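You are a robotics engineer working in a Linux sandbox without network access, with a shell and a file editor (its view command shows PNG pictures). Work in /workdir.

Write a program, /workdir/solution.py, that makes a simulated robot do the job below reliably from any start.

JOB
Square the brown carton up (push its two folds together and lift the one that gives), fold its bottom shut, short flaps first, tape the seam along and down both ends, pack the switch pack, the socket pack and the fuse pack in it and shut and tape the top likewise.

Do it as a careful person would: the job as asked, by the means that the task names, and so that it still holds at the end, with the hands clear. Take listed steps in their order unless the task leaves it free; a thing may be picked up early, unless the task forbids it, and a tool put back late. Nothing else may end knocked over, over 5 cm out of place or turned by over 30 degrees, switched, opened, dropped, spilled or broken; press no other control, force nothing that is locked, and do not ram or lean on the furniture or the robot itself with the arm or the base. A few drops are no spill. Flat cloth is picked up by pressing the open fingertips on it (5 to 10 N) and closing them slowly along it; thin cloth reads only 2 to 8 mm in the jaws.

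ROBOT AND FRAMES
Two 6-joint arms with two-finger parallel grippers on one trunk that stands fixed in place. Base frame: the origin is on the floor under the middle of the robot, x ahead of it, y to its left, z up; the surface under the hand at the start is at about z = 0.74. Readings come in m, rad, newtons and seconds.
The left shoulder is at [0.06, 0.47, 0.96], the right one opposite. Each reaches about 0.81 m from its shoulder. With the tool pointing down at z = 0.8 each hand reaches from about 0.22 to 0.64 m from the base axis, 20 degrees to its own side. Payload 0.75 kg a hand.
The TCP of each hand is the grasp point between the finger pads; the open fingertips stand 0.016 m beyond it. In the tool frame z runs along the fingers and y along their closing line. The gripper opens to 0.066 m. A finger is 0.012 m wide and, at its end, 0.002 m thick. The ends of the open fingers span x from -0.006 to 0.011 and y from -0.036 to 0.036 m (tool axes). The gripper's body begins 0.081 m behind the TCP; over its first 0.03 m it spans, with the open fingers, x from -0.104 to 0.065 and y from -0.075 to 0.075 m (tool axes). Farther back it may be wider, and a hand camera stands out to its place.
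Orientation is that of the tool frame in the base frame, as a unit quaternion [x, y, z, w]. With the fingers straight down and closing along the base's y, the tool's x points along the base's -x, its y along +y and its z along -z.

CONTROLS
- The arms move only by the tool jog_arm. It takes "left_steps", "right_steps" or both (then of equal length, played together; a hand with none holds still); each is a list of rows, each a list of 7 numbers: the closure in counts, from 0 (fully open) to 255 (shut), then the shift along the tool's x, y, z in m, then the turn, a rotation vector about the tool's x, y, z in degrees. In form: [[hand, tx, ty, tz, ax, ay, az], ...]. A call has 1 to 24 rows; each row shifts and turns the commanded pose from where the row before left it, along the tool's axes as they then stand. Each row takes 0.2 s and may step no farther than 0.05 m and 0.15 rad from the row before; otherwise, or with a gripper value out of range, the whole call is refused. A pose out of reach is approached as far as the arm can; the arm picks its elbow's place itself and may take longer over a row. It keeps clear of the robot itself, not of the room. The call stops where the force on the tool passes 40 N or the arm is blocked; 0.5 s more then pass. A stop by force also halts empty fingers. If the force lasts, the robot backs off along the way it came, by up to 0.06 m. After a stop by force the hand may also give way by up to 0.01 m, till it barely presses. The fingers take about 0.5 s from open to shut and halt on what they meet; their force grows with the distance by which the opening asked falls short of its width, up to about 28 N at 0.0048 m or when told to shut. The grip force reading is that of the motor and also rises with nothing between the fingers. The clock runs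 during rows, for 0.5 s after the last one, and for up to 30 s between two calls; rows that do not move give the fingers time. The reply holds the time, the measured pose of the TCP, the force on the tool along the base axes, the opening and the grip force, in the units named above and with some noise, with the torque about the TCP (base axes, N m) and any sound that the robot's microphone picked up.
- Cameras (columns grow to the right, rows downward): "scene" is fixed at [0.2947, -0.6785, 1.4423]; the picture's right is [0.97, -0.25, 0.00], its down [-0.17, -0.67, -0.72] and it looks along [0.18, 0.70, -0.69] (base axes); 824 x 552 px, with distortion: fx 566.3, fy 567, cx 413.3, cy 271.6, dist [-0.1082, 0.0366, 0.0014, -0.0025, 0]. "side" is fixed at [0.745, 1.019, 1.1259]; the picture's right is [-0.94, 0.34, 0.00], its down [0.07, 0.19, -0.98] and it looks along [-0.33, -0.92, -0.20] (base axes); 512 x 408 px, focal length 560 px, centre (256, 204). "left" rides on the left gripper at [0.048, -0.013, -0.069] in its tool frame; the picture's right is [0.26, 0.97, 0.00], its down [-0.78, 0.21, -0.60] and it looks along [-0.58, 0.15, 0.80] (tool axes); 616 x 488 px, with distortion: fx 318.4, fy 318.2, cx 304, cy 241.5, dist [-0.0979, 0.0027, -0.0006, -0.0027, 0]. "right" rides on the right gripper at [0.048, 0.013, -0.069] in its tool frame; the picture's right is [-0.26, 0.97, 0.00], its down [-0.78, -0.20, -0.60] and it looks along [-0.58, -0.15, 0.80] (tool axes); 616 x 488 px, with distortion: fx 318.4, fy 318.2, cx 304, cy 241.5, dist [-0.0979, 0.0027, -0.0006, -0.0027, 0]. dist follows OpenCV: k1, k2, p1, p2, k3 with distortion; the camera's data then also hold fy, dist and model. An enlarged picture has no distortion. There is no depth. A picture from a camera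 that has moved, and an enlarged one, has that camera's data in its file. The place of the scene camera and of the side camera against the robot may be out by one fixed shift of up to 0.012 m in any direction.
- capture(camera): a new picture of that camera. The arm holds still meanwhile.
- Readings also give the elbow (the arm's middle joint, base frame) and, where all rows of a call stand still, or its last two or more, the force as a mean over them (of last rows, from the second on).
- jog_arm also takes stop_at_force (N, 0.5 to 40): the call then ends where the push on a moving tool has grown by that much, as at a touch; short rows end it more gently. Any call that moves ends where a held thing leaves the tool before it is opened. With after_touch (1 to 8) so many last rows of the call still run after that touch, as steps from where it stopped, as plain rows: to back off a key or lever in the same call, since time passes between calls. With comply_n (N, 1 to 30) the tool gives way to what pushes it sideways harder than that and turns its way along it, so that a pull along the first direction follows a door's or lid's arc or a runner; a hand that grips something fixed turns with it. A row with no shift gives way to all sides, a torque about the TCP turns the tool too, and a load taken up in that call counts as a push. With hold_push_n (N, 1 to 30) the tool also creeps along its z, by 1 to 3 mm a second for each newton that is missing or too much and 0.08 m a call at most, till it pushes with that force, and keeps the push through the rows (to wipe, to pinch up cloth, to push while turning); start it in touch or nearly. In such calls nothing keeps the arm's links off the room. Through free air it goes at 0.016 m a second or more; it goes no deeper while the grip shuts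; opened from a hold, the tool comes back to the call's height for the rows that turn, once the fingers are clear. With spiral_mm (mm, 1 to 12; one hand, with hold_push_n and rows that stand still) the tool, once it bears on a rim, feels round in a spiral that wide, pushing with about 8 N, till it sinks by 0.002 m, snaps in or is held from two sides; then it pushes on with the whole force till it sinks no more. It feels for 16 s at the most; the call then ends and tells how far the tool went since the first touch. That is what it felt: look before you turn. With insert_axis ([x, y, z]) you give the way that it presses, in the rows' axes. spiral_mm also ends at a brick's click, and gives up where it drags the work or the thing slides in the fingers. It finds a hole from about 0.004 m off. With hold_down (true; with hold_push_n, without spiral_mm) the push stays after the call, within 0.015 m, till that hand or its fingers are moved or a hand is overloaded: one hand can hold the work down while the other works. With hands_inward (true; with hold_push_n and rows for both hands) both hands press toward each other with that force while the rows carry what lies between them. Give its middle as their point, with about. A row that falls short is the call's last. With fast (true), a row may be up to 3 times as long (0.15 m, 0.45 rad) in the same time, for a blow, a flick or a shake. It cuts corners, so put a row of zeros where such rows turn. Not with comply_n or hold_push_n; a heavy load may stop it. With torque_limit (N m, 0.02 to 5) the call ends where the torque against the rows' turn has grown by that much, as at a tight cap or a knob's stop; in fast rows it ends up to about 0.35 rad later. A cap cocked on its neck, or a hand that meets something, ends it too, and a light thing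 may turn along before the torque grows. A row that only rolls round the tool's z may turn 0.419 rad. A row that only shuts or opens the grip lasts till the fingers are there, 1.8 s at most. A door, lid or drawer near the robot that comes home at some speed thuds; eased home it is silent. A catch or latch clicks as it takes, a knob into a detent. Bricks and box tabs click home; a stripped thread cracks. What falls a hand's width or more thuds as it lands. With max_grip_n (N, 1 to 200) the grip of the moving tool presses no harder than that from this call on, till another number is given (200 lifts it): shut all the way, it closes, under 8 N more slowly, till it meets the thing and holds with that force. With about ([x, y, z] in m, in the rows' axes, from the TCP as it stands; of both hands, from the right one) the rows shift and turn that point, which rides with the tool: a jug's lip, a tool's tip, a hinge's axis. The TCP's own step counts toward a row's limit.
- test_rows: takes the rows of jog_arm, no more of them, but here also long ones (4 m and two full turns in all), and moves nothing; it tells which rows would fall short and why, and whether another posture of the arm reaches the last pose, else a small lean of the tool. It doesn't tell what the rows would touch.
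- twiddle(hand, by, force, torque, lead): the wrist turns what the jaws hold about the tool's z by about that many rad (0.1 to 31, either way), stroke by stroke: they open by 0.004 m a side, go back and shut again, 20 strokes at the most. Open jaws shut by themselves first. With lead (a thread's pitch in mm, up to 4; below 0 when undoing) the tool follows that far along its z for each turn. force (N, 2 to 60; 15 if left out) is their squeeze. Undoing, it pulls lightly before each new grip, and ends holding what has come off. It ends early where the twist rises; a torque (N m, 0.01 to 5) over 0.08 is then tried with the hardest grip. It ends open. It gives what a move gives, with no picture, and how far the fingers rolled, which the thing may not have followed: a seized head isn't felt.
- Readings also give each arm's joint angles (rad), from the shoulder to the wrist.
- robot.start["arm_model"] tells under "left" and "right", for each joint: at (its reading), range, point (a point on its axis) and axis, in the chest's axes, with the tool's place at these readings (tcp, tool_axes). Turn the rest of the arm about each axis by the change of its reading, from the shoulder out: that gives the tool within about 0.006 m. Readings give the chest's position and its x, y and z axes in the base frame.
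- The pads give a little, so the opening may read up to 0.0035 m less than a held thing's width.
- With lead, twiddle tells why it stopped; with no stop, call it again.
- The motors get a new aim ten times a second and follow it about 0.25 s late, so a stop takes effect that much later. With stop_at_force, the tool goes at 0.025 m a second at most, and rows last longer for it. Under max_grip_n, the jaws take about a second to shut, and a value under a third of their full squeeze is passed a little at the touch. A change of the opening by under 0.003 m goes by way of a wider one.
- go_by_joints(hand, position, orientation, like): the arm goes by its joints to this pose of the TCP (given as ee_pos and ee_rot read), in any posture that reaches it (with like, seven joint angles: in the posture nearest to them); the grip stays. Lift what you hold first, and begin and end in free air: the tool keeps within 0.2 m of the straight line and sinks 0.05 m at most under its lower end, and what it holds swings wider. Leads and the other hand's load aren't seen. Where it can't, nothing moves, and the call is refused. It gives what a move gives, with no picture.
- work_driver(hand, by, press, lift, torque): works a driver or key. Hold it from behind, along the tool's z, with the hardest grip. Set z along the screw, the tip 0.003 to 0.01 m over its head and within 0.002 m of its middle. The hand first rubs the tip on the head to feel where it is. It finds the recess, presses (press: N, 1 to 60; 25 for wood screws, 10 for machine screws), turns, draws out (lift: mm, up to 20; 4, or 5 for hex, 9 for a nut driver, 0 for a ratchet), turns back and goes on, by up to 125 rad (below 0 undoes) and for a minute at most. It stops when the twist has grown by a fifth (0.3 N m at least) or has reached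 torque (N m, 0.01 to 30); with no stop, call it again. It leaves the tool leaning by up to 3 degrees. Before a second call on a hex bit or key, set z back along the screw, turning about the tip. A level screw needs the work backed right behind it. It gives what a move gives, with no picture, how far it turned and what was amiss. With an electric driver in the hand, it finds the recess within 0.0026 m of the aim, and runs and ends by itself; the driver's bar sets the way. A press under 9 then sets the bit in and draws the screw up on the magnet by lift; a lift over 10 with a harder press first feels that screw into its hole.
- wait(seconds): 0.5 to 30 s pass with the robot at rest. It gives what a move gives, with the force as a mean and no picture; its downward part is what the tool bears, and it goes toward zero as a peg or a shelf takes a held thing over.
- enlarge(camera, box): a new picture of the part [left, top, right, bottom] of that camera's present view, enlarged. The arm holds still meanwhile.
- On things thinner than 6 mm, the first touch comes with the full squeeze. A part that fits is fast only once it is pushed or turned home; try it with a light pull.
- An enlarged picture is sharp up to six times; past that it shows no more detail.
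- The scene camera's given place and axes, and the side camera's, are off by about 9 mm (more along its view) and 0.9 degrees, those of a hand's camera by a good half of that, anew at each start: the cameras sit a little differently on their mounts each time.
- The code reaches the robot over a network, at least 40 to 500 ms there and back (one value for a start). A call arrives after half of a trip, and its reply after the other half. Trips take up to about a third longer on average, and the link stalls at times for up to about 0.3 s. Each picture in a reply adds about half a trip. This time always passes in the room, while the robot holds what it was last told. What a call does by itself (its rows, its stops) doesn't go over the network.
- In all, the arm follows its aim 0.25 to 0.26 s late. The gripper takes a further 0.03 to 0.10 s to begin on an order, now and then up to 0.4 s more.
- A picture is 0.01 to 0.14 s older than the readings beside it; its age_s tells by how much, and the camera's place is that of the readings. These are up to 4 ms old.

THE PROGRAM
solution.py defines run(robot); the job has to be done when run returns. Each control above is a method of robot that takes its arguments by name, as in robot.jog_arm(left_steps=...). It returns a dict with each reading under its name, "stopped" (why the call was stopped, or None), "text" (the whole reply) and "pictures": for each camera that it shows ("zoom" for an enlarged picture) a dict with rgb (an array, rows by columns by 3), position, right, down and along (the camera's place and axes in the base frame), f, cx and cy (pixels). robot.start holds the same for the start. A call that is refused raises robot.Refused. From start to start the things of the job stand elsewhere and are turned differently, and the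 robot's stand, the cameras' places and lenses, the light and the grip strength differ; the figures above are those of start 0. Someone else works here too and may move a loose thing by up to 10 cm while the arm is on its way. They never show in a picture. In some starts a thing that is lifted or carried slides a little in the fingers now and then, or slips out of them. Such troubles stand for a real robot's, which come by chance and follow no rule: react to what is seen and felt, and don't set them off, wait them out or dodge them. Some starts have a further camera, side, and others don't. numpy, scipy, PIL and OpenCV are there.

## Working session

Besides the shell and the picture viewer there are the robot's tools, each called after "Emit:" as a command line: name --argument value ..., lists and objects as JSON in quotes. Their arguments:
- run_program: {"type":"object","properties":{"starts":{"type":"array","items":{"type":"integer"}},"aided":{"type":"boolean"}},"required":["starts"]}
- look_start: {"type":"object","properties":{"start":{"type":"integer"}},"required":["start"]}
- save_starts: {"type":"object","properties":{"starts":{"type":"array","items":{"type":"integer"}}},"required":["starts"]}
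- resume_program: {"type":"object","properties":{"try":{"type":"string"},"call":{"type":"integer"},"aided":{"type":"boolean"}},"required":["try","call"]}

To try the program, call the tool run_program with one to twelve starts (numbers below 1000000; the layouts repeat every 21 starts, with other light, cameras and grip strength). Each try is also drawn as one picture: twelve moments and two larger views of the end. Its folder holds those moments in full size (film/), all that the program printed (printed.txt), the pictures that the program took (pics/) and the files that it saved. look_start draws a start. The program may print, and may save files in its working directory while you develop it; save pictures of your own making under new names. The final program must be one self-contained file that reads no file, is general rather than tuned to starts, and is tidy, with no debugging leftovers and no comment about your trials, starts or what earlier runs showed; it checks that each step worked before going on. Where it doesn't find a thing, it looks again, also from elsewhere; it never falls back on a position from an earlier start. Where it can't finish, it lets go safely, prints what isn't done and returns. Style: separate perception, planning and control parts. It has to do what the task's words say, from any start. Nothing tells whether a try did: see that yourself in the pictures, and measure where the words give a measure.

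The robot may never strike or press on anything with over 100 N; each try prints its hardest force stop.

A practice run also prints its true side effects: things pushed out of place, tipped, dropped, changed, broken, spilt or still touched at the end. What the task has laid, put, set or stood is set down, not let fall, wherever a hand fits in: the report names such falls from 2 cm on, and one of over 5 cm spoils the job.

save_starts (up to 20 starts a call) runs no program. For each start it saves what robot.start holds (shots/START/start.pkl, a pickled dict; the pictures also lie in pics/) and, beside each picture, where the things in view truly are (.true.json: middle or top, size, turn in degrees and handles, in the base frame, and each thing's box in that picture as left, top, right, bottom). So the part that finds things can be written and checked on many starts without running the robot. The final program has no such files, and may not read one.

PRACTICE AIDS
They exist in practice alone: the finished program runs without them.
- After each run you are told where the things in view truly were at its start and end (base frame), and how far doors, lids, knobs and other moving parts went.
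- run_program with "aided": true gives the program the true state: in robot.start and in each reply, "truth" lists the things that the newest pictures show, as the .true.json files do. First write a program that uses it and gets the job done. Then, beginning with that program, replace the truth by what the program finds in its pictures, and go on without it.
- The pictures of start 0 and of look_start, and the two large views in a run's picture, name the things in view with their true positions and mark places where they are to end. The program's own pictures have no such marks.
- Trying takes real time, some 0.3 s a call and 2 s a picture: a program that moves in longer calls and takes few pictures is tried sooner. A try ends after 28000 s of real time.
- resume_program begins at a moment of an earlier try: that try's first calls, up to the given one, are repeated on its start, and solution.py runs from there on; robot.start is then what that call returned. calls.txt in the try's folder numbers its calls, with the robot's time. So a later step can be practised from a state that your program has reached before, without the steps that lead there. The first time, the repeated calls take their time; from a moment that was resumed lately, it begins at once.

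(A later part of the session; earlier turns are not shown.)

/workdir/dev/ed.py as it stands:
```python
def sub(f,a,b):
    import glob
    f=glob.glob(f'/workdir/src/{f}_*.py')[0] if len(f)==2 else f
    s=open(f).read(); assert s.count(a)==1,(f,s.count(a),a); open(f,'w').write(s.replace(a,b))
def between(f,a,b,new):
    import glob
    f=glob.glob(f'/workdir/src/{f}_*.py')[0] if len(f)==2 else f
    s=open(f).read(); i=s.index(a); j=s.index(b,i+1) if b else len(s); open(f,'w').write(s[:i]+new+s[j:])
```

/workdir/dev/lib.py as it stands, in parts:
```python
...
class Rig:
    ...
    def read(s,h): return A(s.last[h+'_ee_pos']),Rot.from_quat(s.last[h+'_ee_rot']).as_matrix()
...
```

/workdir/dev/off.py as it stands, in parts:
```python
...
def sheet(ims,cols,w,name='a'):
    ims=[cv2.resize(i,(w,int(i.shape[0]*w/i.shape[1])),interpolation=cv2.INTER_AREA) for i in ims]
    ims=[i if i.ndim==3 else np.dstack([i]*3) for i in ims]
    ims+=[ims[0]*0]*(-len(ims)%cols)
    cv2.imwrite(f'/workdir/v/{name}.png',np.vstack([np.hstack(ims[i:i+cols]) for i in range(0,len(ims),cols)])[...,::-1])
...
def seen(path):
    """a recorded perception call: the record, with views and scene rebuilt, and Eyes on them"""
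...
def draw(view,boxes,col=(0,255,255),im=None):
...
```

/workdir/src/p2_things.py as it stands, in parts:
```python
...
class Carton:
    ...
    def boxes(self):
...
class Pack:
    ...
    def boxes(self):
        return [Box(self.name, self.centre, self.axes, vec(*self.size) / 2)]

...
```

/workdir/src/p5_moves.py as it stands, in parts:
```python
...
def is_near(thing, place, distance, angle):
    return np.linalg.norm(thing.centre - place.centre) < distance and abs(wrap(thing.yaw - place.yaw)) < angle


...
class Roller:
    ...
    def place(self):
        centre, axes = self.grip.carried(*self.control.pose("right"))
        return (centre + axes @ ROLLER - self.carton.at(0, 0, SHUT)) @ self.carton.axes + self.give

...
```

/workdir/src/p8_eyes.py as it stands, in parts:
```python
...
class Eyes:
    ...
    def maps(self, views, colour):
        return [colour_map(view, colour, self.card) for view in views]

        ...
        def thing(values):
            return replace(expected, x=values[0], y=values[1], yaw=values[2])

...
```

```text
truly, at the start (base frame, m): brown carton middle [0.482, 0.026, 0.742], turned -111.0 degrees; switch pack middle [0.36, 0.249, 0.757], turned 145.0 degrees; brown carton inside top [0.441, 0.042, 0.818], turned -111.0 degrees; socket pack middle [0.512, 0.232, 0.759], turned -3.0 degrees; fuse pack middle [0.683, 0.21, 0.757], turned -39.0 degrees; brown carton back bottom flap middle [0.346, -0.083, 0.751], turned to 0.0 degrees (shut 90.0, open 0.0); brown carton right bottom flap middle [0.338, -0.117, 0.744], turned to -0.0 degrees (shut 90.0, open 0.0); brown carton back wall middle [0.429, -0.114, 0.751], turned to 178.0 degrees (shut 90.0, open 0.0); brown carton front bottom flap middle [0.399, 0.057, 0.742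], turned to 0.0 degrees (shut 90.0, open 0.0); brown carton back top flap middle [0.512, -0.146, 0.751], turned to 0.0 degrees (shut 90.0, open 0.0); brown carton left bottom flap middle [0.415, 0.089, 0.748], turned to 0.0 degrees (shut 90.0, open 0.0); brown carton left wall middle [0.495, 0.059, 0.748], turned to 2.0 degrees (shut 90.0, open 0.0); brown carton front top flap middle [0.565, -0.005, 0.742], turned to 0.0 degrees (shut 90.0, open 0.0); brown carton left top flap middle [0.574, 0.029, 0.748], turned to 0.0 degrees (shut 90.0, open 0.0); red tape gun middle [0.539, -0.322, 0.769], turned 7.0 degrees
truly, at the end (base frame, m): brown carton middle [0.435, -0.029, 0.792], turned -40.0 degrees; switch pack middle [0.425, -0.12, 0.764], turned 140.0 degrees; brown carton inside top [0.386, -0.088, 0.748], turned -40.0 degrees; socket pack middle [0.427, -0.121, 0.8], turned -39.0 degrees; fuse pack middle [0.348, -0.054, 0.764], turned -39.0 degrees
truly, parts that move: brown carton back bottom flap turns from 90 (shut) to 0 (open) degrees: 0 at the start, 0 to 90.3 on the way, 90 at the end; brown carton right bottom flap turns from 90 (shut) to 0 (open) degrees: -0 at the start, -0 to 150 on the way, 89.7 at the end; brown carton back wall turns from 90 (shut) to 0 (open) degrees: 178 at the start, 45 to 178 on the way, 91.1 at the end; brown carton front bottom flap turns from 90 (shut) to 0 (open) degrees: 0 at the start, 0 to 90.3 on the way, 90 at the end; brown carton back top flap turns from 90 (shut) to 0 (open) degrees: 0 at the start, -31 to 90.3 on the way, 90.1 at the end; brown carton left bottom flap turns from 90 (shut) to 0 (open) degrees: 0 at the start, 0 to 150.2 on the way, 89.7 at the end; brown carton left wall turns from 90 (shut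) to 0 (open) degrees: 2 at the start, 2 to 135 on the way, 88.9 at the end; brown carton front top flap turns from 90 (shut) to 0 (open) degrees: 0 at the start, -33.6 to 90.3 on the way, 90.2 at the end
== 0 look the table over @0 0s 
== 1 square the carton up @40 82s 
== 2 stand the carton bottom up @90 144s 
== 3 fold the bottom shut @104 162s 
== 4 tape the bottom @142 203s 
  strip |rr|r|r|rrrr|rrrrrr||||r|r|||||r|s (-6 0 -2) lateral 0 0
== 5 stand the carton on its bottom @222 303s 
== 6 open the top flaps wide @264 374s 
== 7 pack the switch pack @302 412s 
== 8 pack the socket pack @324 451s 
== 9 pack the fuse pack @350 491s 
== 10 fold the top shut @382 536s 
409 ['tuck:2411', 'fold_top'] STOP stopped in row 2 (right hand): the held thing left the tool; the commanded pose is now the measured one
== 11 tape the top @452 619s 
  strip |rrr|r|rrr|rrrrrr|r|||r||r||||r|s (-9 0 -1) lateral 0 0
end @553

start 49: the program ran to its end; ended at 1605 s after 725 calls; force stops 7, the hardest at 56 N; side effects: none; picture: runs/081_start49/film.png
truly, at the start (base frame, m): brown carton middle [0.371, -0.064, 0.742], turned -77.0 degrees; switch pack middle [0.32, 0.227, 0.757], turned -6.0 degrees; brown carton inside top [0.328, -0.074, 0.818], turned -77.0 degrees; socket pack middle [0.502, 0.205, 0.759], turned -76.0 degrees; fuse pack middle [0.667, 0.234, 0.757], turned 73.0 degrees; brown carton left bottom flap middle [0.281, -0.049, 0.748], turned to 0.0 degrees (shut 90.0, open 0.0); brown carton front bottom flap middle [0.285, -0.084, 0.742], turned to 0.0 degrees (shut 90.0, open 0.0); brown carton left wall middle [0.363, -0.03, 0.748], turned to 2.0 degrees (shut 90.0, open 0.0); brown carton back bottom flap middle [0.32, -0.23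, 0.751], turned to 0.0 degrees (shut 90.0, open 0.0); brown carton back wall middle [0.406, -0.21, 0.751], turned to 178.0 degrees (shut 90.0, open 0.0); brown carton right bottom flap middle [0.332, -0.263, 0.744], turned to -0.0 degrees (shut 90.0, open 0.0); brown carton left top flap middle [0.446, -0.01, 0.748], turned to 0.0 degrees (shut 90.0, open 0.0); brown carton front top flap middle [0.458, -0.043, 0.742], turned to 0.0 degrees (shut 90.0, open 0.0); brown carton right wall middle [0.414, -0.244, 0.744], turned to 2.0 degrees (shut 90.0, open 0.0); brown carton back top flap middle [0.493, -0.189, 0.751], turned to 0.0 degrees (shut 90.0, open 0.0); brown carton right top flap middle [0.497, -0.224, 0.744], turned to -0.0 degrees (shut 90.0, open 0.0)
truly, at the end (base frame, m): brown carton middle [0.387, -0.014, 0.792], turned -40.0 degrees; switch pack middle [0.376, -0.103, 0.764], turned 141.0 degrees; brown carton inside top [0.338, -0.073, 0.748], turned -40.0 degrees; socket pack middle [0.375, -0.103, 0.8], turned -40.0 degrees; fuse pack middle [0.667, 0.234, 0.757], turned 73.0 degrees
truly, parts that move: brown carton left bottom flap turns from 90 (shut) to 0 (open) degrees: 0 at the start, 0 to 150.1 on the way, 89.7 at the end; brown carton front bottom flap turns from 90 (shut) to 0 (open) degrees: 0 at the start, -1.5 to 90.3 on the way, 90 at the end; brown carton left wall turns from 90 (shut) to 0 (open) degrees: 2 at the start, 2 to 135 on the way, 88.4 at the end; brown carton back bottom flap turns from 90 (shut) to 0 (open) degrees: 0 at the start, -1.5 to 90.3 on the way, 90 at the end; brown carton back wall turns from 90 (shut) to 0 (open) degrees: 178 at the start, 45 to 178 on the way, 91.6 at the end; brown carton right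 bottom flap turns from 90 (shut) to 0 (open) degrees: -0 at the start, -0 to 150.3 on the way, 89.7 at the end; brown carton left top flap turns from 90 (shut) to 0 (open) degrees: 0 at the start, -101.6 to 0 on the way, -59.3 at the end; brown carton front top flap turns from 90 (shut) to 0 (open) degrees: 0 at the start, -32.3 to 107.1 on the way, 106.8 at the end
== 0 look the table over @0 0s 
== 1 square the carton up @42 80s 
== 2 stand the carton bottom up @68 127s 
== 3 fold the bottom shut @85 149s 
== 4 tape the bottom @122 192s 
  strip |rrr||rrrr|rrrrrrr|r|||r|||||r||||s (-6 0 -2) lateral 0 0
== 5 stand the carton on its bottom @209 309s 
== 6 open the top flaps wide @250 374s 
== 7 pack the switch pack @305 434s 
313 ['put_in:2485', 'pack'] STOP stopped in row 8 (left hand): the held thing left the tool; the commanded pose is now the measured one
== 8 pack the socket pack @338 484s 
== 9 pack the fuse pack @363 523s 
== 10 fold the top shut @369 532s 
== 11 tape the top @511 684s 
516 ['carry:2325', 'set_straight'] STOP stopped in row 7 (left hand): the force on the tool passed its limit at 48 N (the readings are from after the 
517 ['carry:2326', 'set_straight'] STOP stopped in row 9 (left hand): the force on the tool passed its limit at 40 N (the readings are from after the 
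518 ['carry:2327', 'set_straight'] STOP stopped in row 4 (left hand): the force on the tool passed its limit at 56 N (the readings are from after the 
519 ['carry:2328', 'set_straight'] STOP stopped in row 4 (left hand): the force on the tool passed its limit at 54 N (the readings are from after the 
520 ['carry:2329', 'set_straight'] STOP stopped in row 17 (left hand): the force on the tool passed its limit at 40 N (the readings are from after the
521 ['carry:2331', 'set_straight'] STOP stopped in row 12 (left hand): the force on the tool passed its limit at 40 N (the readings are from after the
531 ['carry:2325', 'set_straight'] STOP stopped in row 7 (left hand): the force on the tool passed its limit at 40 N (the readings are from after the 
  SNAG the carton is not felt where it was seen  (126 -3 9) (53 0 0) 
  SNAG the tape does not take |rsrrr|r| (29 -4 12) (3 0 20) 
  SNAG the tape does not take |rrr|r| (33 -9 12) (0 0 18) 
  SNAG the carton is not felt where it was seen  (126 0 -34) (42 0 4) 
TROUBLE Failure('the tape does not run over the whole seam') [('tape', 2531)]
end @723

start 50: the program ran to its end; ended at 1314 s after 550 calls; force stops 0; side effects: none; picture: runs/081_start50/film.png
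truly, at the start (base frame, m): brown carton middle [0.392, -0.045, 0.742], turned -90.0 degrees; switch pack middle [0.325, 0.151, 0.757], turned -132.0 degrees; brown carton inside top [0.348, -0.045, 0.818], turned -90.0 degrees; socket pack middle [0.5, 0.174, 0.759], turned 172.0 degrees; fuse pack middle [0.576, 0.073, 0.757], turned 143.0 degrees; brown carton left bottom flap middle [0.307, -0.01, 0.748], turned to 0.0 degrees (shut 90.0, open 0.0); brown carton front bottom flap middle [0.304, -0.045, 0.742], turned to 0.0 degrees (shut 90.0, open 0.0); brown carton back bottom flap middle [0.303, -0.195, 0.751], turned to 0.0 degrees (shut 90.0, open 0.0); brown carton left wall middle [0.392, -0.01, 0.748], turned to 2.0 degrees (shut 90.0, open 0.0); brown carton back wall middle [0.392, -0.195, 0.751], turned to 178.0 degrees (shut 90.0, open 0.0); brown carton right bottom flap middle [0.307, -0.23, 0.744], turned to -0.0 degrees (shut 90.0, open 0.0); brown carton right wall middle [0.392, -0.23, 0.744], turned to 2.0 degrees (shut 90.0, open 0.0); brown carton left top flap middle [0.477, -0.01, 0.748], turned to 0.0 degrees (shut 90.0, open 0.0); brown carton front top flap middle [0.481, -0.045, 0.742], turned to 0.0 degrees (shut 90.0, open 0.0); brown carton back top flap middle [0.481, -0.195, 0.751], turned to 0.0 degrees (shut 90.0, open 0.0); brown carton right top flap middle [0.477, -0.23, 0.744], turned to -0.0 degrees (shut 90.0, open 0.0)
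truly, at the end (base frame, m): brown carton middle [0.43, -0.031, 0.792], turned -40.0 degrees; switch pack middle [0.417, -0.122, 0.764], turned -40.0 degrees; brown carton inside top [0.381, -0.09, 0.748], turned -40.0 degrees; socket pack middle [0.418, -0.122, 0.8], turned 140.0 degrees; fuse pack middle [0.336, -0.053, 0.764], turned 140.0 degrees
truly, parts that move: brown carton left bottom flap turns from 90 (shut) to 0 (open) degrees: 0 at the start, 0 to 149.9 on the way, 89.7 at the end; brown carton front bottom flap turns from 90 (shut) to 0 (open) degrees: 0 at the start, 0 to 90.3 on the way, 90 at the end; brown carton back bottom flap turns from 90 (shut) to 0 (open) degrees: 0 at the start, -0.2 to 90.3 on the way, 90 at the end; brown carton left wall turns from 90 (shut) to 0 (open) degrees: 2 at the start, 2 to 135 on the way, 88.9 at the end; brown carton back wall turns from 90 (shut) to 0 (open) degrees: 178 at the start, 45 to 178 on the way, 91.1 at the end; brown carton right bottom flap turns from 90 (shut) to 0 (open) degrees: -0 at the start, -0 to 148.4 on the way, 89.7 at the end; brown carton right wall turns from 90 (shut) to 0 (open) degrees: 2 at the start, 2 to 135 on the way, 88.9 at the end; brown carton left top flap turns from 90 (shut) to 0 (open) degrees: 0 at the start, -104 to 98.1 on the way, 89.8 at the end
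== 0 look the table over @0 0s 
== 1 square the carton up @40 71s 
== 2 stand the carton bottom up @74 116s 
== 3 fold the bottom shut @90 145s 
== 4 tape the bottom @127 186s 
  strip |rrr||rrrr|rrrrrrr|r|||r|r|||||r|s (-7 0 -0) lateral 0 0
== 5 stand the carton on its bottom @200 296s 
== 6 open the top flaps wide @241 345s 
== 7 pack the switch pack @278 382s 
== 8 pack the socket pack @302 416s 
== 9 pack the fuse pack @332 466s 
== 10 fold the top shut @373 525s 
== 11 tape the top @443 611s 
  strip |rrr|r|rrr|rrrrrr|r|||r|r|||||r|s (-10 0 -1) lateral 0 0
end @548

start 51: the program ran to its end; ended at 1229 s after 556 calls; force stops 0; side effects: none; picture: runs/081_start51/film.png
truly, at the start (base frame, m): brown carton middle [0.409, -0.151, 0.742], turned -84.0 degrees; switch pack middle [0.35, 0.055, 0.757], turned 62.0 degrees; brown carton inside top [0.365, -0.155, 0.818], turned -84.0 degrees; socket pack middle [0.497, 0.069, 0.759], turned 126.0 degrees; fuse pack middle [0.611, -0.133, 0.757], turned 96.0 degrees; brown carton right wall middle [0.428, -0.335, 0.744], turned to 2.0 degrees (shut 90.0, open 0.0); brown carton back wall middle [0.424, -0.3, 0.751], turned to 178.0 degrees (shut 90.0, open 0.0); brown carton right top flap middle [0.512, -0.327, 0.744], turned to -0.0 degrees (shut 90.0, open 0.0); brown carton back top flap middle [0.513, -0.291, 0.751], turned to 0.0 degrees (shut 90.0, open 0.0); brown carton right bottom flap middle [0.343, -0.344, 0.744], turned to -0.0 degrees (shut 90.0, open 0.0); red tape gun middle [0.579, -0.457, 0.769], turned 3.0 degrees; brown carton back bottom flap middle [0.336, -0.309, 0.751], turned to 0.0 degrees (shut 90.0, open 0.0); brown carton left wall middle [0.406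, -0.116, 0.748], turned to 2.0 degrees (shut 90.0, open 0.0); brown carton left bottom flap middle [0.321, -0.125, 0.748], turned to 0.0 degrees (shut 90.0, open 0.0); brown carton left top flap middle [0.49, -0.108, 0.748], turned to 0.0 degrees (shut 90.0, open 0.0); brown carton front bottom flap middle [0.321, -0.16, 0.742], turned to 0.0 degrees (shut 90.0, open 0.0)
truly, at the end (base frame, m): brown carton middle [0.433, -0.035, 0.792], turned -41.0 degrees; switch pack middle [0.422, -0.125, 0.764], turned 139.0 degrees; brown carton inside top [0.383, -0.093, 0.748], turned -41.0 degrees; socket pack middle [0.421, -0.123, 0.8], turned 139.0 degrees; fuse pack middle [0.337, -0.056, 0.764], turned 138.0 degrees
truly, parts that move: brown carton right wall turns from 90 (shut) to 0 (open) degrees: 2 at the start, 2 to 135 on the way, 88.8 at the end; brown carton back wall turns from 90 (shut) to 0 (open) degrees: 178 at the start, 45 to 178 on the way, 91.2 at the end; brown carton right top flap turns from 90 (shut) to 0 (open) degrees: -0 at the start, -102.6 to 104.4 on the way, 89.9 at the end; brown carton back top flap turns from 90 (shut) to 0 (open) degrees: 0 at the start, -31.2 to 90.3 on the way, 90.1 at the end; brown carton right bottom flap turns from 90 (shut) to 0 (open) degrees: -0 at the start, -0 to 148.5 on the way, 89.7 at the end; brown carton back bottom flap turns from 90 (shut) to 0 (open) degrees: 0 at the start, -1.6 to 90.3 on the way, 90 at the end; brown carton left wall turns from 90 (shut) to 0 (open) degrees: 2 at the start, 2 to 135 on the way, 88.8 at the end; brown carton left bottom flap turns from 90 (shut) to 0 (open) degrees: 0 at the start, 0 to 150.1 on the way, 89.7 at the end
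== 0 look the table over @0 0s 
== 1 square the carton up @40 81s 
== 2 stand the carton bottom up @103 158s 
== 3 fold the bottom shut @118 176s 
== 4 tape the bottom @158 218s 
  strip |rrr|r|rrrr|rrrrrr|r|||r|r||||r|s (-10 0 -4) lateral 0 0
== 5 stand the carton on its bottom @232 310s 
== 6 open the top flaps wide @274 367s 
== 7 pack the switch pack @311 401s 
== 8 pack the socket pack @333 435s 
== 9 pack the fuse pack @360 485s 
== 10 fold the top shut @383 521s 
411 ['tuck:2411', 'fold_top'] STOP stopped in row 2 (right hand): the held thing left the tool; the commanded pose is now the measured one
== 11 tape the top @453 603s 
  strip |rrr|r|rrr|rrrrrr|r|||r|r|||||r|s (-12 0 -4) lateral 0 0
end @554

start 52: the program ran to its end; ended at 1212 s after 577 calls; force stops 0; side effects: none; picture: runs/081_start52/film.png
truly, at the start (base frame, m): brown carton middle [0.418, -0.162, 0.742], turned -107.0 degrees; switch pack middle [0.312, 0.076, 0.757], turned -93.0 degrees; brown carton inside top [0.375, -0.149, 0.818], turned -107.0 degrees; socket pack middle [0.423, 0.083, 0.759], turned 76.0 degrees; fuse pack middle [0.536, 0.095, 0.757], turned -155.0 degrees; brown carton left wall middle [0.428, -0.129, 0.748], turned to 2.0 degrees (shut 90.0, open 0.0); brown carton left bottom flap middle [0.347, -0.103, 0.748], turned to 0.0 degrees (shut 90.0, open 0.0); brown carton front bottom flap middle [0.333, -0.135, 0.742], turned to 0.0 degrees (shut 90.0, open 0.0); brown carton back wall middle [0.373, -0.305, 0.751], turned to 178.0 degrees (shut 90.0, open 0.0); brown carton back bottom flap middle [0.288, -0.278, 0.751], turned to 0.0 degrees (shut 90.0, open 0.0); brown carton left top flap middle [0.509, -0.154, 0.748],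 turned to 0.0 degrees (shut 90.0, open 0.0); brown carton front top flap middle [0.502, -0.189, 0.742], turned to 0.0 degrees (shut 90.0, open 0.0); brown carton back top flap middle [0.457, -0.332, 0.751], turned to 0.0 degrees (shut 90.0, open 0.0); red tape gun middle [0.563, -0.459, 0.769], turned -5.0 degrees; carton leaflet middle [0.767, -0.141, 0.873], turned -87.0 degrees
truly, at the end (base frame, m): brown carton middle [0.43, -0.028, 0.792], turned -39.0 degrees; switch pack middle [0.418, -0.117, 0.764], turned -41.0 degrees; brown carton inside top [0.382, -0.088, 0.748], turned -39.0 degrees; socket pack middle [0.421, -0.121, 0.8], turned 142.0 degrees; fuse pack middle [0.335, -0.052, 0.764], turned 141.0 degrees
truly, parts that move: brown carton left wall turns from 90 (shut) to 0 (open) degrees: 2 at the start, 2 to 135 on the way, 89 at the end; brown carton left bottom flap turns from 90 (shut) to 0 (open) degrees: 0 at the start, 0 to 150 on the way, 89.7 at the end; brown carton front bottom flap turns from 90 (shut) to 0 (open) degrees: 0 at the start, -1.5 to 90.4 on the way, 90 at the end; brown carton back wall turns from 90 (shut) to 0 (open) degrees: 178 at the start, 45 to 178 on the way, 91 at the end; brown carton back bottom flap turns from 90 (shut) to 0 (open) degrees: 0 at the start, -1.5 to 90.4 on the way, 90 at the end; brown carton left top flap turns from 90 (shut) to 0 (open) degrees: 0 at the start, -103.8 to 101 on the way, 89.9 at the end; brown carton front top flap turns from 90 (shut) to 0 (open) degrees: 0 at the start, -33.8 to 90.3 on the way, 90.2 at the end; brown carton back top flap turns from 90 (shut) to 0 (open) degrees: 0 at the start, -29.5 to 90.3 on the way, 90.1 at the end
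== 0 look the table over @0 0s 
== 1 square the carton up @40 82s 
== 2 stand the carton bottom up @106 162s 
== 3 fold the bottom shut @121 181s 
== 4 tape the bottom @158 220s 
  strip |rrr||rrrr|rrrrrrr|r|||r|||||r||||s (-9 0 -2) lateral 0 0
== 5 stand the carton on its bottom @237 320s 
== 6 open the top flaps wide @287 399s 
== 7 pack the switch pack @325 436s 
== 8 pack the socket pack @346 468s 
== 9 pack the fuse pack @372 509s 
== 10 fold the top shut @403 547s 
== 11 tape the top @472 628s 
  strip |rrr|r|rrr|rrrrrr|r|||r||r||||r|s (-9 0 -0) lateral 0 0
end @575

start 53: the program ran to its end; ended at 1225 s after 562 calls; force stops 0; side effects: none; picture: runs/081_start53/film.png
truly, at the start (base frame, m): brown carton middle [0.431, -0.031, 0.742], turned -110.0 degrees; switch pack middle [0.415, 0.174, 0.757], turned -99.0 degrees; brown carton inside top [0.389, -0.016, 0.818], turned -110.0 degrees; socket pack middle [0.676, 0.199, 0.759], turned 5.0 degrees; fuse pack middle [0.656, 0.091, 0.757], turned -177.0 degrees; brown carton left bottom flap middle [0.363, 0.03, 0.748], turned to 0.0 degrees (shut 90.0, open 0.0); brown carton back bottom flap middle [0.297, -0.143, 0.751], turned to 0.0 degrees (shut 90.0, open 0.0); brown carton left wall middle [0.443, 0.002, 0.748], turned to 2.0 degrees (shut 90.0, open 0.0); brown carton front bottom flap middle [0.348, -0.001, 0.742], turned to 0.0 degrees (shut 90.0, open 0.0); brown carton right bottom flap middle [0.289, -0.177, 0.744], turned to -0.0 degrees (shut 90.0, open 0.0); brown carton back wall middle [0.381, -0.172, 0.751], turned to 178.0 degrees (shut 90.0, open 0.0); brown carton right wall middle [0.369, -0.206, 0.744], turned to 2.0 degrees (shut 90.0, open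 0.0); brown carton left top flap middle [0.523, -0.027, 0.748], turned to 0.0 degrees (shut 90.0, open 0.0); brown carton back top flap middle [0.464, -0.202, 0.751], turned to 0.0 degrees (shut 90.0, open 0.0); brown carton front top flap middle [0.515, -0.061, 0.742], turned to 0.0 degrees (shut 90.0, open 0.0); brown carton right top flap middle [0.449, -0.234, 0.744], turned to -0.0 degrees (shut 90.0, open 0.0)
truly, at the end (base frame, m): brown carton middle [0.422, -0.029, 0.792], turned -40.0 degrees; switch pack middle [0.41, -0.118, 0.764], turned -40.0 degrees; brown carton inside top [0.373, -0.087, 0.748], turned -40.0 degrees; socket pack middle [0.409, -0.119, 0.8], turned -39.0 degrees; fuse pack middle [0.326, -0.052, 0.764], turned 139.0 degrees; brown carton right top flap middle [0.43, -0.137, 0.839], turned to 89.9 degrees (shut 90.0, open 0.0); brown carton back top flap middle [0.352, -0.12, 0.843], turned to 90.0 degrees (shut 90.0, open 0.0); brown carton right wall middle [0.46, -0.161, 0.792], turned to 88.0 degrees (shut 90.0, open 0.0); brown carton front top flap middle [0.397, -0.058, 0.843], turned to 90.2 degrees (shut 90.0, open 0.0)
truly, parts that move: brown carton left bottom flap turns from 90 (shut) to 0 (open) degrees: 0 at the start, 0 to 149.3 on the way, 89.7 at the end; brown carton back bottom flap turns from 90 (shut) to 0 (open) degrees: 0 at the start, -1.1 to 90.3 on the way, 90 at the end; brown carton left wall turns from 90 (shut) to 0 (open) degrees: 2 at the start, 2 to 135 on the way, 88 at the end; brown carton front bottom flap turns from 90 (shut) to 0 (open) degrees: 0 at the start, -0.8 to 90.3 on the way, 90 at the end; brown carton right bottom flap turns from 90 (shut) to 0 (open) degrees: -0 at the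 start, -0 to 150.3 on the way, 89.7 at the end; brown carton back wall turns from 90 (shut) to 0 (open) degrees: 178 at the start, 45 to 178 on the way, 92 at the end; brown carton right wall turns from 90 (shut) to 0 (open) degrees: 2 at the start, 2 to 135 on the way, 88 at the end; brown carton left top flap turns from 90 (shut) to 0 (open) degrees: 0 at the start, -103.8 to 97.9 on the way, 89.8 at the end
== 0 look the table over @0 0s 
== 1 square the carton up @40 86s 
== 2 stand the carton bottom up @96 151s 
== 3 fold the bottom shut @111 172s 
== 4 tape the bottom @148 211s 
  strip |rrr||rrrrr|rrrrrr|r|||r|r|||||r|s (-17 0 -12) lateral 0 0
== 5 stand the carton on its bottom @229 317s 
== 6 open the top flaps wide @274 385s 
== 7 pack the switch pack @311 425s 
== 8 pack the socket pack @333 460s 
== 9 pack the fuse pack @357 497s 
== 10 fold the top shut @377 525s 
403 ['tuck:2411', 'fold_top'] STOP stopped in row 2 (right hand): the held thing left the tool; the commanded pose is now the measured one
== 11 tape the top @445 604s 
  strip |rsrsrsrsrrr|r|rrrr|rrrrrr|r|||r|||||r|||sr|s (-14 0 -8) lateral 0 0
end @560
```

```bash
cd /workdir; grep -h "see \|== \|STOP" runs/081_start49/log.txt | cut -c1-130
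```

```text
== 0 look the table over @0 0s 
== 1 square the carton up @42 80s 
68 see carton n2 q[0.76] 1s (385 -128) -76.2 c93 (0 0 0 0)
== 2 stand the carton bottom up @68 127s 
85 see carton n2 q[0.77] 1s (381 -85) -37.6 c87 (0 0 0 0)
== 3 fold the bottom shut @85 149s 
104 see carton n2 q[0.79] 1s (380 -82) -38.4 c88 (90 93 0 -1)
122 see carton n2 q[0.88] 1s (385 -79) -36.4 c88 (87 87 50 53)
== 4 tape the bottom @122 192s 
126 see lying n2 q[0.66, 0.67] 1s (536 -359) 11.4
143 see held n2 q[] 0s (2 0 -2)(0 1 0)
143 see carton n2 q[0.83] 0s (386 -80) -36.2 c88 (87 87 50 53)
200 see lying n1 q[0.89] 1s (541 -353) 3.8
209 see carton n4 q[0.5, 0.55] 2s (384 -75) -36.2 c88 (87 87 89 89)
== 5 stand the carton on its bottom @209 309s 
224 see carton n2 q[0.7] 1s (385 -66) -43.0 c91 (0 0 0 0)
237 see carton n2 q[0.67] 1s (385 -66) -43.7 c91 (1 1 16 3)
250 see carton n2 q[0.66] 1s (386 -65) -43.8 c91 (-2 2 16 3)
== 6 open the top flaps wide @250 374s 
269 see carton n2 q[0.77] 1s (383 -61) -44.6 c92 (-14 -58 60 1)
287 see carton n2 q[0.74] 1s (383 -62) -45.2 c92 (-14 -59 61 1)
305 see carton n2 q[0.63] 1s (377 -59) -50.0 c92 (-5 -110 -17 -14)
== 7 pack the switch pack @305 434s 
309 see lying n2 q[0.3, 0.82] 1s (316 230) 174.2
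313 ['put_in:2485', 'pack'] STOP stopped in row 8 (left hand): the held thing left the tool; the commanded pose is now the measure
318 see lying n2 q[0.28, 0.82] 1s (318 231) 174.0
328 see held n2 q[0.85] 0s (-3 1 1)(-1 -0 0)
331 see carton n2 q[0.73] 0s (378 -59) -49.8 c93 (-5 -110 -17 -14)
338 see lying n1 q[0.93] 1s (408 -95) -49.6
== 8 pack the socket pack @338 484s 
340 see lying n1 q[0.87] 0s (497 209) 105.1
349 see held n2 q[0.52] 0s (2 1 -1)(0 -0 0)
352 see carton n2 q[0.7] 0s (377 -60) -49.8 c93 (-5 -110 -17 -14)
363 see lying n2 q[0.69, 0.68] 2s (406 -94) 129.5
== 9 pack the fuse pack @363 523s 
369 see lying n2 q[0.0, 0.6] 1s (437 -104) 101.9
== 10 fold the top shut @369 532s 
394 see carton n4 q[0.26, 0.62] 3s (298 44) -52.9 c92 (15 -58 -16 -14)
410 see carton n2 q[0.6] 1s (293 35) -57.5 c91 (90 -56 -15 18)
445 see carton n2 q[0.61] 1s (298 34) -58.3 c86 (87 87 26 89)
478 see carton n2 q[0.57] 1s (301 30) -58.5 c92 (87 87 27 89)
511 see carton n2 q[0.56] 1s (296 38) -58.5 c82 (87 87 43 89)
== 11 tape the top @511 684s 
516 ['carry:2325', 'set_straight'] STOP stopped in row 7 (left hand): the force on the tool passed its limit at 48 N (the readings
517 ['carry:2326', 'set_straight'] STOP stopped in row 9 (left hand): the force on the tool passed its limit at 40 N (the readings
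518 ['carry:2327', 'set_straight'] STOP stopped in row 4 (left hand): the force on the tool passed its limit at 56 N (the readings
519 ['carry:2328', 'set_straight'] STOP stopped in row 4 (left hand): the force on the tool passed its limit at 54 N (the readings
520 ['carry:2329', 'set_straight'] STOP stopped in row 17 (left hand): the force on the tool passed its limit at 40 N (the reading
521 ['carry:2331', 'set_straight'] STOP stopped in row 12 (left hand): the force on the tool passed its limit at 40 N (the reading
526 see carton n2 q[0.55] 1s (366 -91) -44.6 c85 (87 87 65 89)
531 ['carry:2325', 'set_straight'] STOP stopped in row 7 (left hand): the force on the tool passed its limit at 40 N (the readings
541 see carton n2 q[0.68] 1s (366 -96) -38.6 c86 (87 87 64 52)
543 see lying n1 q[0.74] 1s (541 -352) 3.6
561 see held n2 q[] 0s (-1 1 -0)(2 1 2)
561 see carton n2 q[0.72] 0s (364 -93) -38.3 c91 (87 87 64 52)
589 see lying n1 q[0.86] 1s (547 -355) 4.3
601 see held n2 q[] 0s (-2 0 0)(-0 1 -0)
601 see carton n2 q[0.64] 0s (365 -95) -38.2 c88 (87 87 64 52)
635 see lying n1 q[0.84] 1s (545 -358) 4.5
647 see held n2 q[] 0s (0 1 -0)(-0 1 0)
647 see carton n2 q[0.73] 0s (365 -94) -38.3 c86 (87 87 64 52)
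682 see lying n1 q[0.92] 1s (546 -355) 4.1
693 see held n2 q[] 0s (0 1 -0)(1 7 2)
693 see carton n2 q[0.72] 0s (364 -94) -38.3 c86 (87 87 64 52)
719 see lying n1 q[0.94] 1s (545 -356) 3.3
723 see carton n2 q[0.7] 1s (340 -74) -39.6 c87 (87 87 40 89)
```

View /workdir/runs/081_start49/film.png

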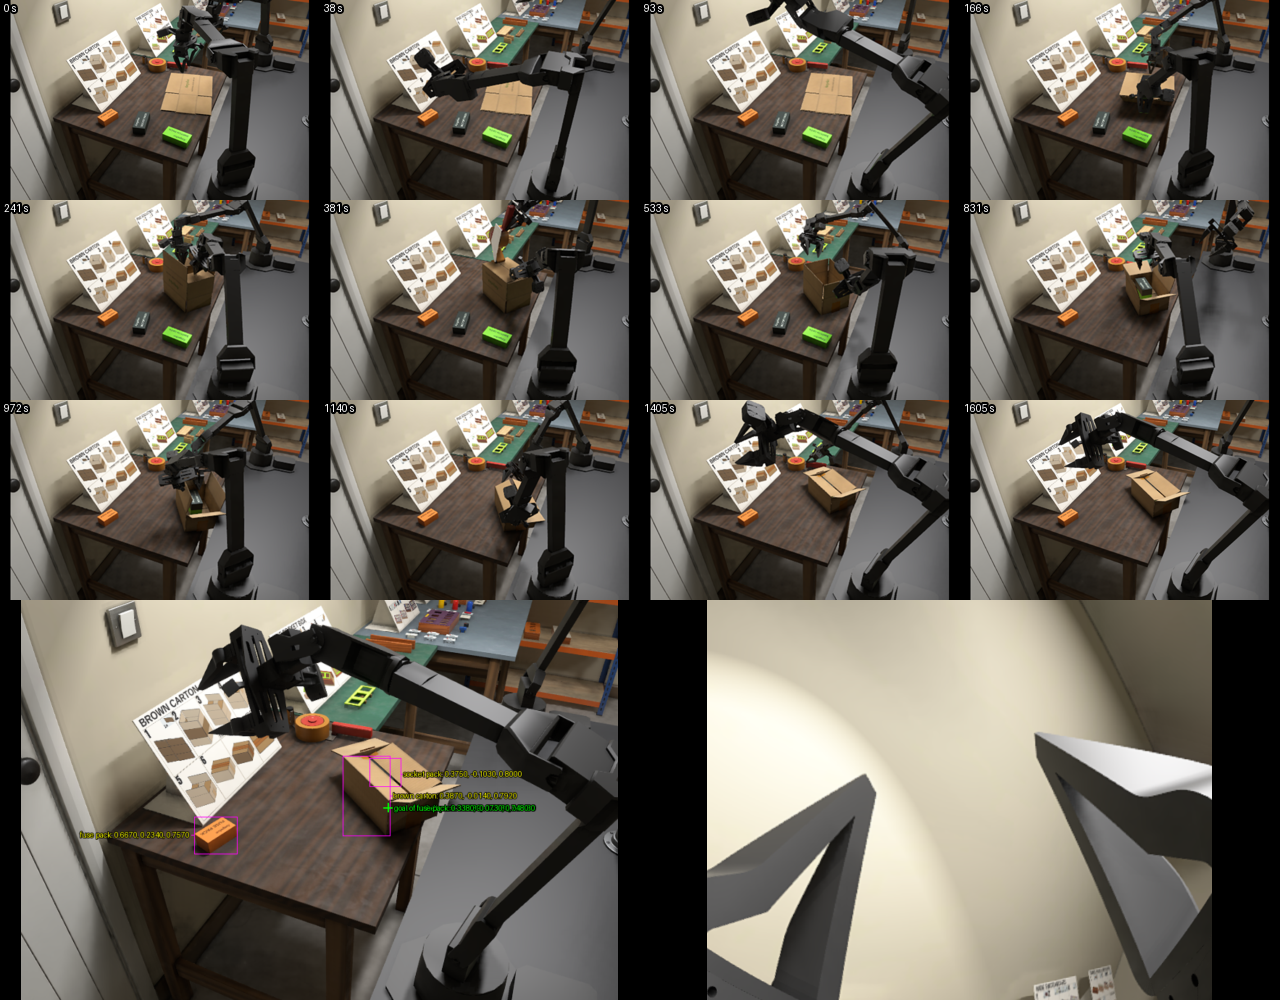

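```bash
cd /workdir && cat dev/sh.py dev/off.py dev/ev.py dev/ly.py; ls runs/081_start49/see*
```

```text
exec(open('/workdir/dev/off.py').read())
ims=[]
for f in sys.argv[1:]:
    d=seen(glob.glob('/workdir/runs/'+f+'*')[0]); exp,name=d['args'][:2]; e=d['eyes']
    t=d['truth'].get(name if name!='gun' else 'red tape gun'); c=np.array(t['centre']) if t else exp.centre
    row=[];row2=[]
    for v,m in zip(d['views'],e.maps(d['views'],name)):
        x,y=np.clip(v.project(c[None])[0],(110,90),(616-110,488-90)).astype(int)
        row.append(draw(v,exp.boxes())[y-90:y+90,x-110:x+110]); row2.append((255*m*(.3+.7*v.free)).astype(np.uint8)[y-90:y+90,x-110:x+110])
        px=v.project(c[None]+.017*Z); print(v.hand,f3(v.position),v.sample(v.rgb,px[None])[0,0],tones(v.sample(v.rgb,px[None])[0,0])-e.card[v.hand])
    ims+=(row+[row[0]*0]*5)[:5]+(row2+[row2[0]*0]*5)[:5]
sheet(ims,5,220)
import glob,pickle,sys,time
exec(compile(''.join(open(f).read() for f in sorted(glob.glob('/workdir/src/p[1-9]_*.py'))),'prog','exec'))
np.set_printoptions(precision=3,suppress=True,linewidth=200)
def survey(run):
    raw,mounts,truth=pickle.load(open(f'/workdir/runs/{run}/survey.pkl','rb'))
    arms={h:Arm(h) for h in HANDS}
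    for h in HANDS: arms[h].camera=mounts[h]
    views=[]
    for p,h,q,o in raw:
        p['rgb']=cv2.imdecode(p['rgb'],1); views.append(View(p,h,mounts[h],arms,q,o))
    return views,mounts,truth
def calibrated(run):
    import os
    views,mounts,truth=survey(run); f=f'/workdir/runs/{run}/cal2.pkl'; arms=views[0].arms
    if os.path.exists(f):
        pts,miss,c=pickle.load(open(f,'rb'))
        for h in HANDS: arms[h].offsets,arms[h].camera=c[h]
        for v in views: v.place()
    else:
        pts,miss=calibrate(views,mounts); pickle.dump((pts,miss,{h:(arms[h].offsets,arms[h].camera) for h in HANDS}),open(f,'wb'))
    return views,pts,miss,truth
def sheet(ims,cols,w,name='a'):
    ims=[cv2.resize(i,(w,int(i.shape[0]*w/i.shape[1])),interpolation=cv2.INTER_AREA) for i in ims]
    ims=[i if i.ndim==3 else np.dstack([i]*3) for i in ims]
    ims+=[ims[0]*0]*(-len(ims)%cols)
    cv2.imwrite(f'/workdir/v/{name}.png',np.vstack([np.hstack(ims[i:i+cols]) for i in range(0,len(ims),cols)])[...,::-1])
import os
def shim():
    src=open('/workdir/dev/aid.py').read(); a=src.index('def true_pose'); b=src.index('RealEyes = Eyes'); exec(src[a:b],globals())
shim()
def f3(v,k=1000): return '('+' '.join('%.0f'%(k*x) for x in v)+')'
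def seen(path):
    """a recorded perception call: the record, with views and scene rebuilt, and Eyes on them"""
    d=pickle.load(open(path,'rb')); arms={h:Arm(h) for h in HANDS}
    for h in HANDS: a=arms[h]; a.offsets,a.seat,a.camera,a.held=d['arms'][h]
    views=[]
    for png,hand,f,mid,q,o in d['views']:
        v=View.__new__(View); v.arms,v.hand,v.f,v.middle,v.postures,v.openings,v.rgb=arms,hand,f,mid,q,o,cv2.imdecode(png,1); v.place(); views.append(v)
    d['views']=views; d['scene']=unplain(d['scene']); d['args']=unplain(d['args']); d['got']=unplain(d['got'])
    e=Eyes.__new__(Eyes); e.scene,e.card,e.mounts=d['scene'],d['card'],d['mounts']
    e.control=type('C',(),dict(arms=arms,pose=staticmethod(lambda h:d['poses'][h])))(); d['eyes']=e
    return d
def draw(view,boxes,col=(0,255,255),im=None):
    im=view.rgb.copy() if im is None else im
    for b in boxes:
        pts,dirs=b.edges(.004); P=b.centre+(pts*b.half)@b.axes.T
        vis=~np.any([o.hides(P,view.position) for o in boxes],axis=0)
        for x,y in view.project(P[vis]):
            if 0<=x<im.shape[1]-.5 and 0<=y<im.shape[0]-.5: im[int(round(y)),int(round(x))]=col
    return im
# re-run carton perception on the recorded pictures
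exec(open('/workdir/dev/off.py').read())
def moved(t,sh):
    p=turn(Z,sh[2])@vec(t.x-.45,t.y+.1,0)+vec(.45+sh[0],sh[1]-.1,0); return replace(t,x=p[0],y=p[1],yaw=t.yaw+sh[2])
class Out(Exception): pass
def nolook(*a,**k): raise Out
ims=[]
for f in sorted(sum([glob.glob(f'/workdir/runs/{a}*_carton.pkl' if '/' in a else f'/workdir/runs/{a}*/see*_carton.pkl') for a in sys.argv[1:] if a[0]!='-'],[])):
    d=seen(f); e=d['eyes']; ex,lk=d['args']; e.look=nolook
    if ex.lying and '-l' not in sys.argv: continue
    Q=[]; fit=e.fit
    def g(*a,**k): r=fit(*a,**k); Q.append(round(float(r[1]),2)); return r
    e.fit=g
    try: got=e.find_carton(ex,lk,views=d['views'])
    except (Out,Failure): got=None
    o=f[14:-11]+' q%s'%Q
    if got and d['truth']:
        t=moved(true_carton(type('S',(),dict(truth=d['truth']))),d['shift']); err=np.array(got.upper)-t.upper
        if '-a' not in sys.argv and np.abs(err).max()<8 and np.hypot(got.x-t.x,got.y-t.y)<.003: continue
        o+=' %s %.1f c%.0f %s true %s exp %s'%(f3((got.x-t.x,got.y-t.y)),got.yaw-t.yaw,got.corner-t.corner,f3(err,1),f3(t.upper,1),f3(ex.upper,1))
    print(o)
    if '-p' in sys.argv: ims+=[draw(v,(got or ex).boxes()) for v in d['views']]
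if ims: sheet(ims,2 if len(ims)<5 else 3,616 if len(ims)<5 else 500)
exec(open('/workdir/dev/off.py').read())
import collections
class Out(Exception): pass
st=collections.Counter()
files=sorted(f for r in sys.argv[2:] for f in glob.glob(f'/workdir/runs/{r}*/see*_lying.pkl'))[int(sys.argv[1])::2]
for f in files:
    d=seen(f); e=d['eyes']; exp,name,hand=d['args'][:3]; V=list(d['views']); Q=[]
    def look(*a,**k):
        if not V: raise Out
        return [V.pop(0)]
    e.look=look; rf=e.fit
    def fit(*a): r=rf(*a); Q.append((round(float(r[1]),2),r[0])); return r
    e.fit=fit
    try: got=e.find_lying(exp,name,hand); res='ok'
    except Out: res='more'
    except Failure: res='FAIL'
    t=d['truth'].get(name if name!='gun' else 'red tape gun'); sh=d['shift']
    if t:
        c=t['handles'][0] if name=='gun' else t['centre']; p=turn(Z,sh[2])@vec(c[0]-.45,c[1]+.1,0)+vec(.45+sh[0],sh[1]-.1,0); ty=t['yaw']+sh[2]
    elif d['got']: p=d['got'].centre; ty=d['got'].yaw
    else: p=exp.centre; ty=exp.yaw
    E=[(q,round(1000*np.hypot(*(v[:2]-p[:2]))),round(wrap(v[2]-ty,180))) for q,v in Q]
    bad=E[-1][1]>5 or abs(E[-1][2])>3
    st[name,res,len(Q),bool(bad)]+=1
    if bad or res!='ok' or len(Q)>2 or E[-1][0]<.6: print(f[14:-10],name,res,E,flush=True)
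print(sorted(st.items()))
runs/081_start49/see042_survey.pkl
runs/081_start49/see068_carton.pkl
runs/081_start49/see085_carton.pkl
runs/081_start49/see104_carton.pkl
runs/081_start49/see122_carton.pkl
runs/081_start49/see126_lying.pkl
runs/081_start49/see143_carton.pkl
runs/081_start49/see143_held.pkl
runs/081_start49/see200_lying.pkl
runs/081_start49/see209_carton.pkl
runs/081_start49/see224_carton.pkl
runs/081_start49/see237_carton.pkl
runs/081_start49/see250_carton.pkl
runs/081_start49/see269_carton.pkl
runs/081_start49/see287_carton.pkl
runs/081_start49/see305_carton.pkl
runs/081_start49/see309_lying.pkl
runs/081_start49/see318_lying.pkl
runs/081_start49/see328_held.pkl
runs/081_start49/see331_carton.pkl
runs/081_start49/see338_lying.pkl
runs/081_start49/see340_lying.pkl
runs/081_start49/see349_held.pkl
runs/081_start49/see352_carton.pkl
runs/081_start49/see363_lying.pkl
runs/081_start49/see369_lying.pkl
runs/081_start49/see394_carton.pkl
runs/081_start49/see410_carton.pkl
runs/081_start49/see445_carton.pkl
runs/081_start49/see478_carton.pkl
runs/081_start49/see511_carton.pkl
runs/081_start49/see526_carton.pkl
runs/081_start49/see541_carton.pkl
runs/081_start49/see543_lying.pkl
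runs/081_start49/see561_carton.pkl
runs/081_start49/see561_held.pkl
runs/081_start49/see589_lying.pkl
runs/081_start49/see601_carton.pkl
runs/081_start49/see601_held.pkl
runs/081_start49/see635_lying.pkl
runs/081_start49/see647_carton.pkl
runs/081_start49/see647_held.pkl
runs/081_start49/see682_lying.pkl
runs/081_start49/see693_carton.pkl
runs/081_start49/see693_held.pkl
runs/081_start49/see719_lying.pkl
runs/081_start49/see723_carton.pkl
```

```bash
cd /workdir && python3 - <<'E'
exec(open('/workdir/dev/ed.py').read())
sub('p5','np.linalg.norm(thing.centre - place.centre) < distance and','math.hypot(thing.x - place.x, thing.y - place.y) < distance and')
E
cat > dev/cm.py <<'E'
# views of recorded calls with the result drawn, and their colour maps
exec(open('/workdir/dev/off.py').read())
ims=[]
for f in sys.argv[1:]:
    d=seen(glob.glob('/workdir/runs/'+f+'*')[0]); e=d['eyes']; name='carton' if d['kind']=='carton' else d['args'][1]
    print(f,d['args'][0],e.card)
    for v,m in zip(d['views'],e.maps(d['views'],name)): ims+=[draw(v,(d['got'] or d['args'][0]).boxes()),(255*m*(.3+.7*v.free)).astype(np.uint8)]
sheet(ims,4,360)
E
OMP_NUM_THREADS=1 python3 dev/cm.py 081_start49/see269 081_start49/see305 081_start49/see369
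```

```text
081_start49/see269 Carton(x=np.float64(0.3855265954572681), y=np.float64(-0.06522027491157097), yaw=np.float64(-43.80787582196363), lying=False, corner=91.15464200404331, upper=(-60, -60, np.float64(16.128670306254648), np.float64(3.4412522524574296)), lower=(90.0, 90.0, 90.0, 90.0)) {'left': array([ 0.166, -0.299,  5.561], dtype=float32), 'right': array([ 0.198, -0.318,  5.283], dtype=float32)}
081_start49/see305 Carton(x=np.float64(0.38278596154995476), y=np.float64(-0.06220435228203254), yaw=np.float64(-45.17975702963146), lying=False, corner=91.9295152625859, upper=(np.float64(-14.308485129686455), np.float64(-58.90534754792654), -18, -18), lower=(90.0, 90.0, 90.0, 90.0)) {'left': array([ 0.166, -0.299,  5.561], dtype=float32), 'right': array([ 0.198, -0.318,  5.283], dtype=float32)}
081_start49/see369 Pack(name='fuse pack', x=np.float64(0.6088202764767696), y=np.float64(-0.3194995972103059), yaw=np.float64(99.62946783951006), size=(0.085, 0.05, 0.034), foot=0.74) {'left': array([ 0.166, -0.299,  5.561], dtype=float32), 'right': array([ 0.198, -0.318,  5.283], dtype=float32)}
```

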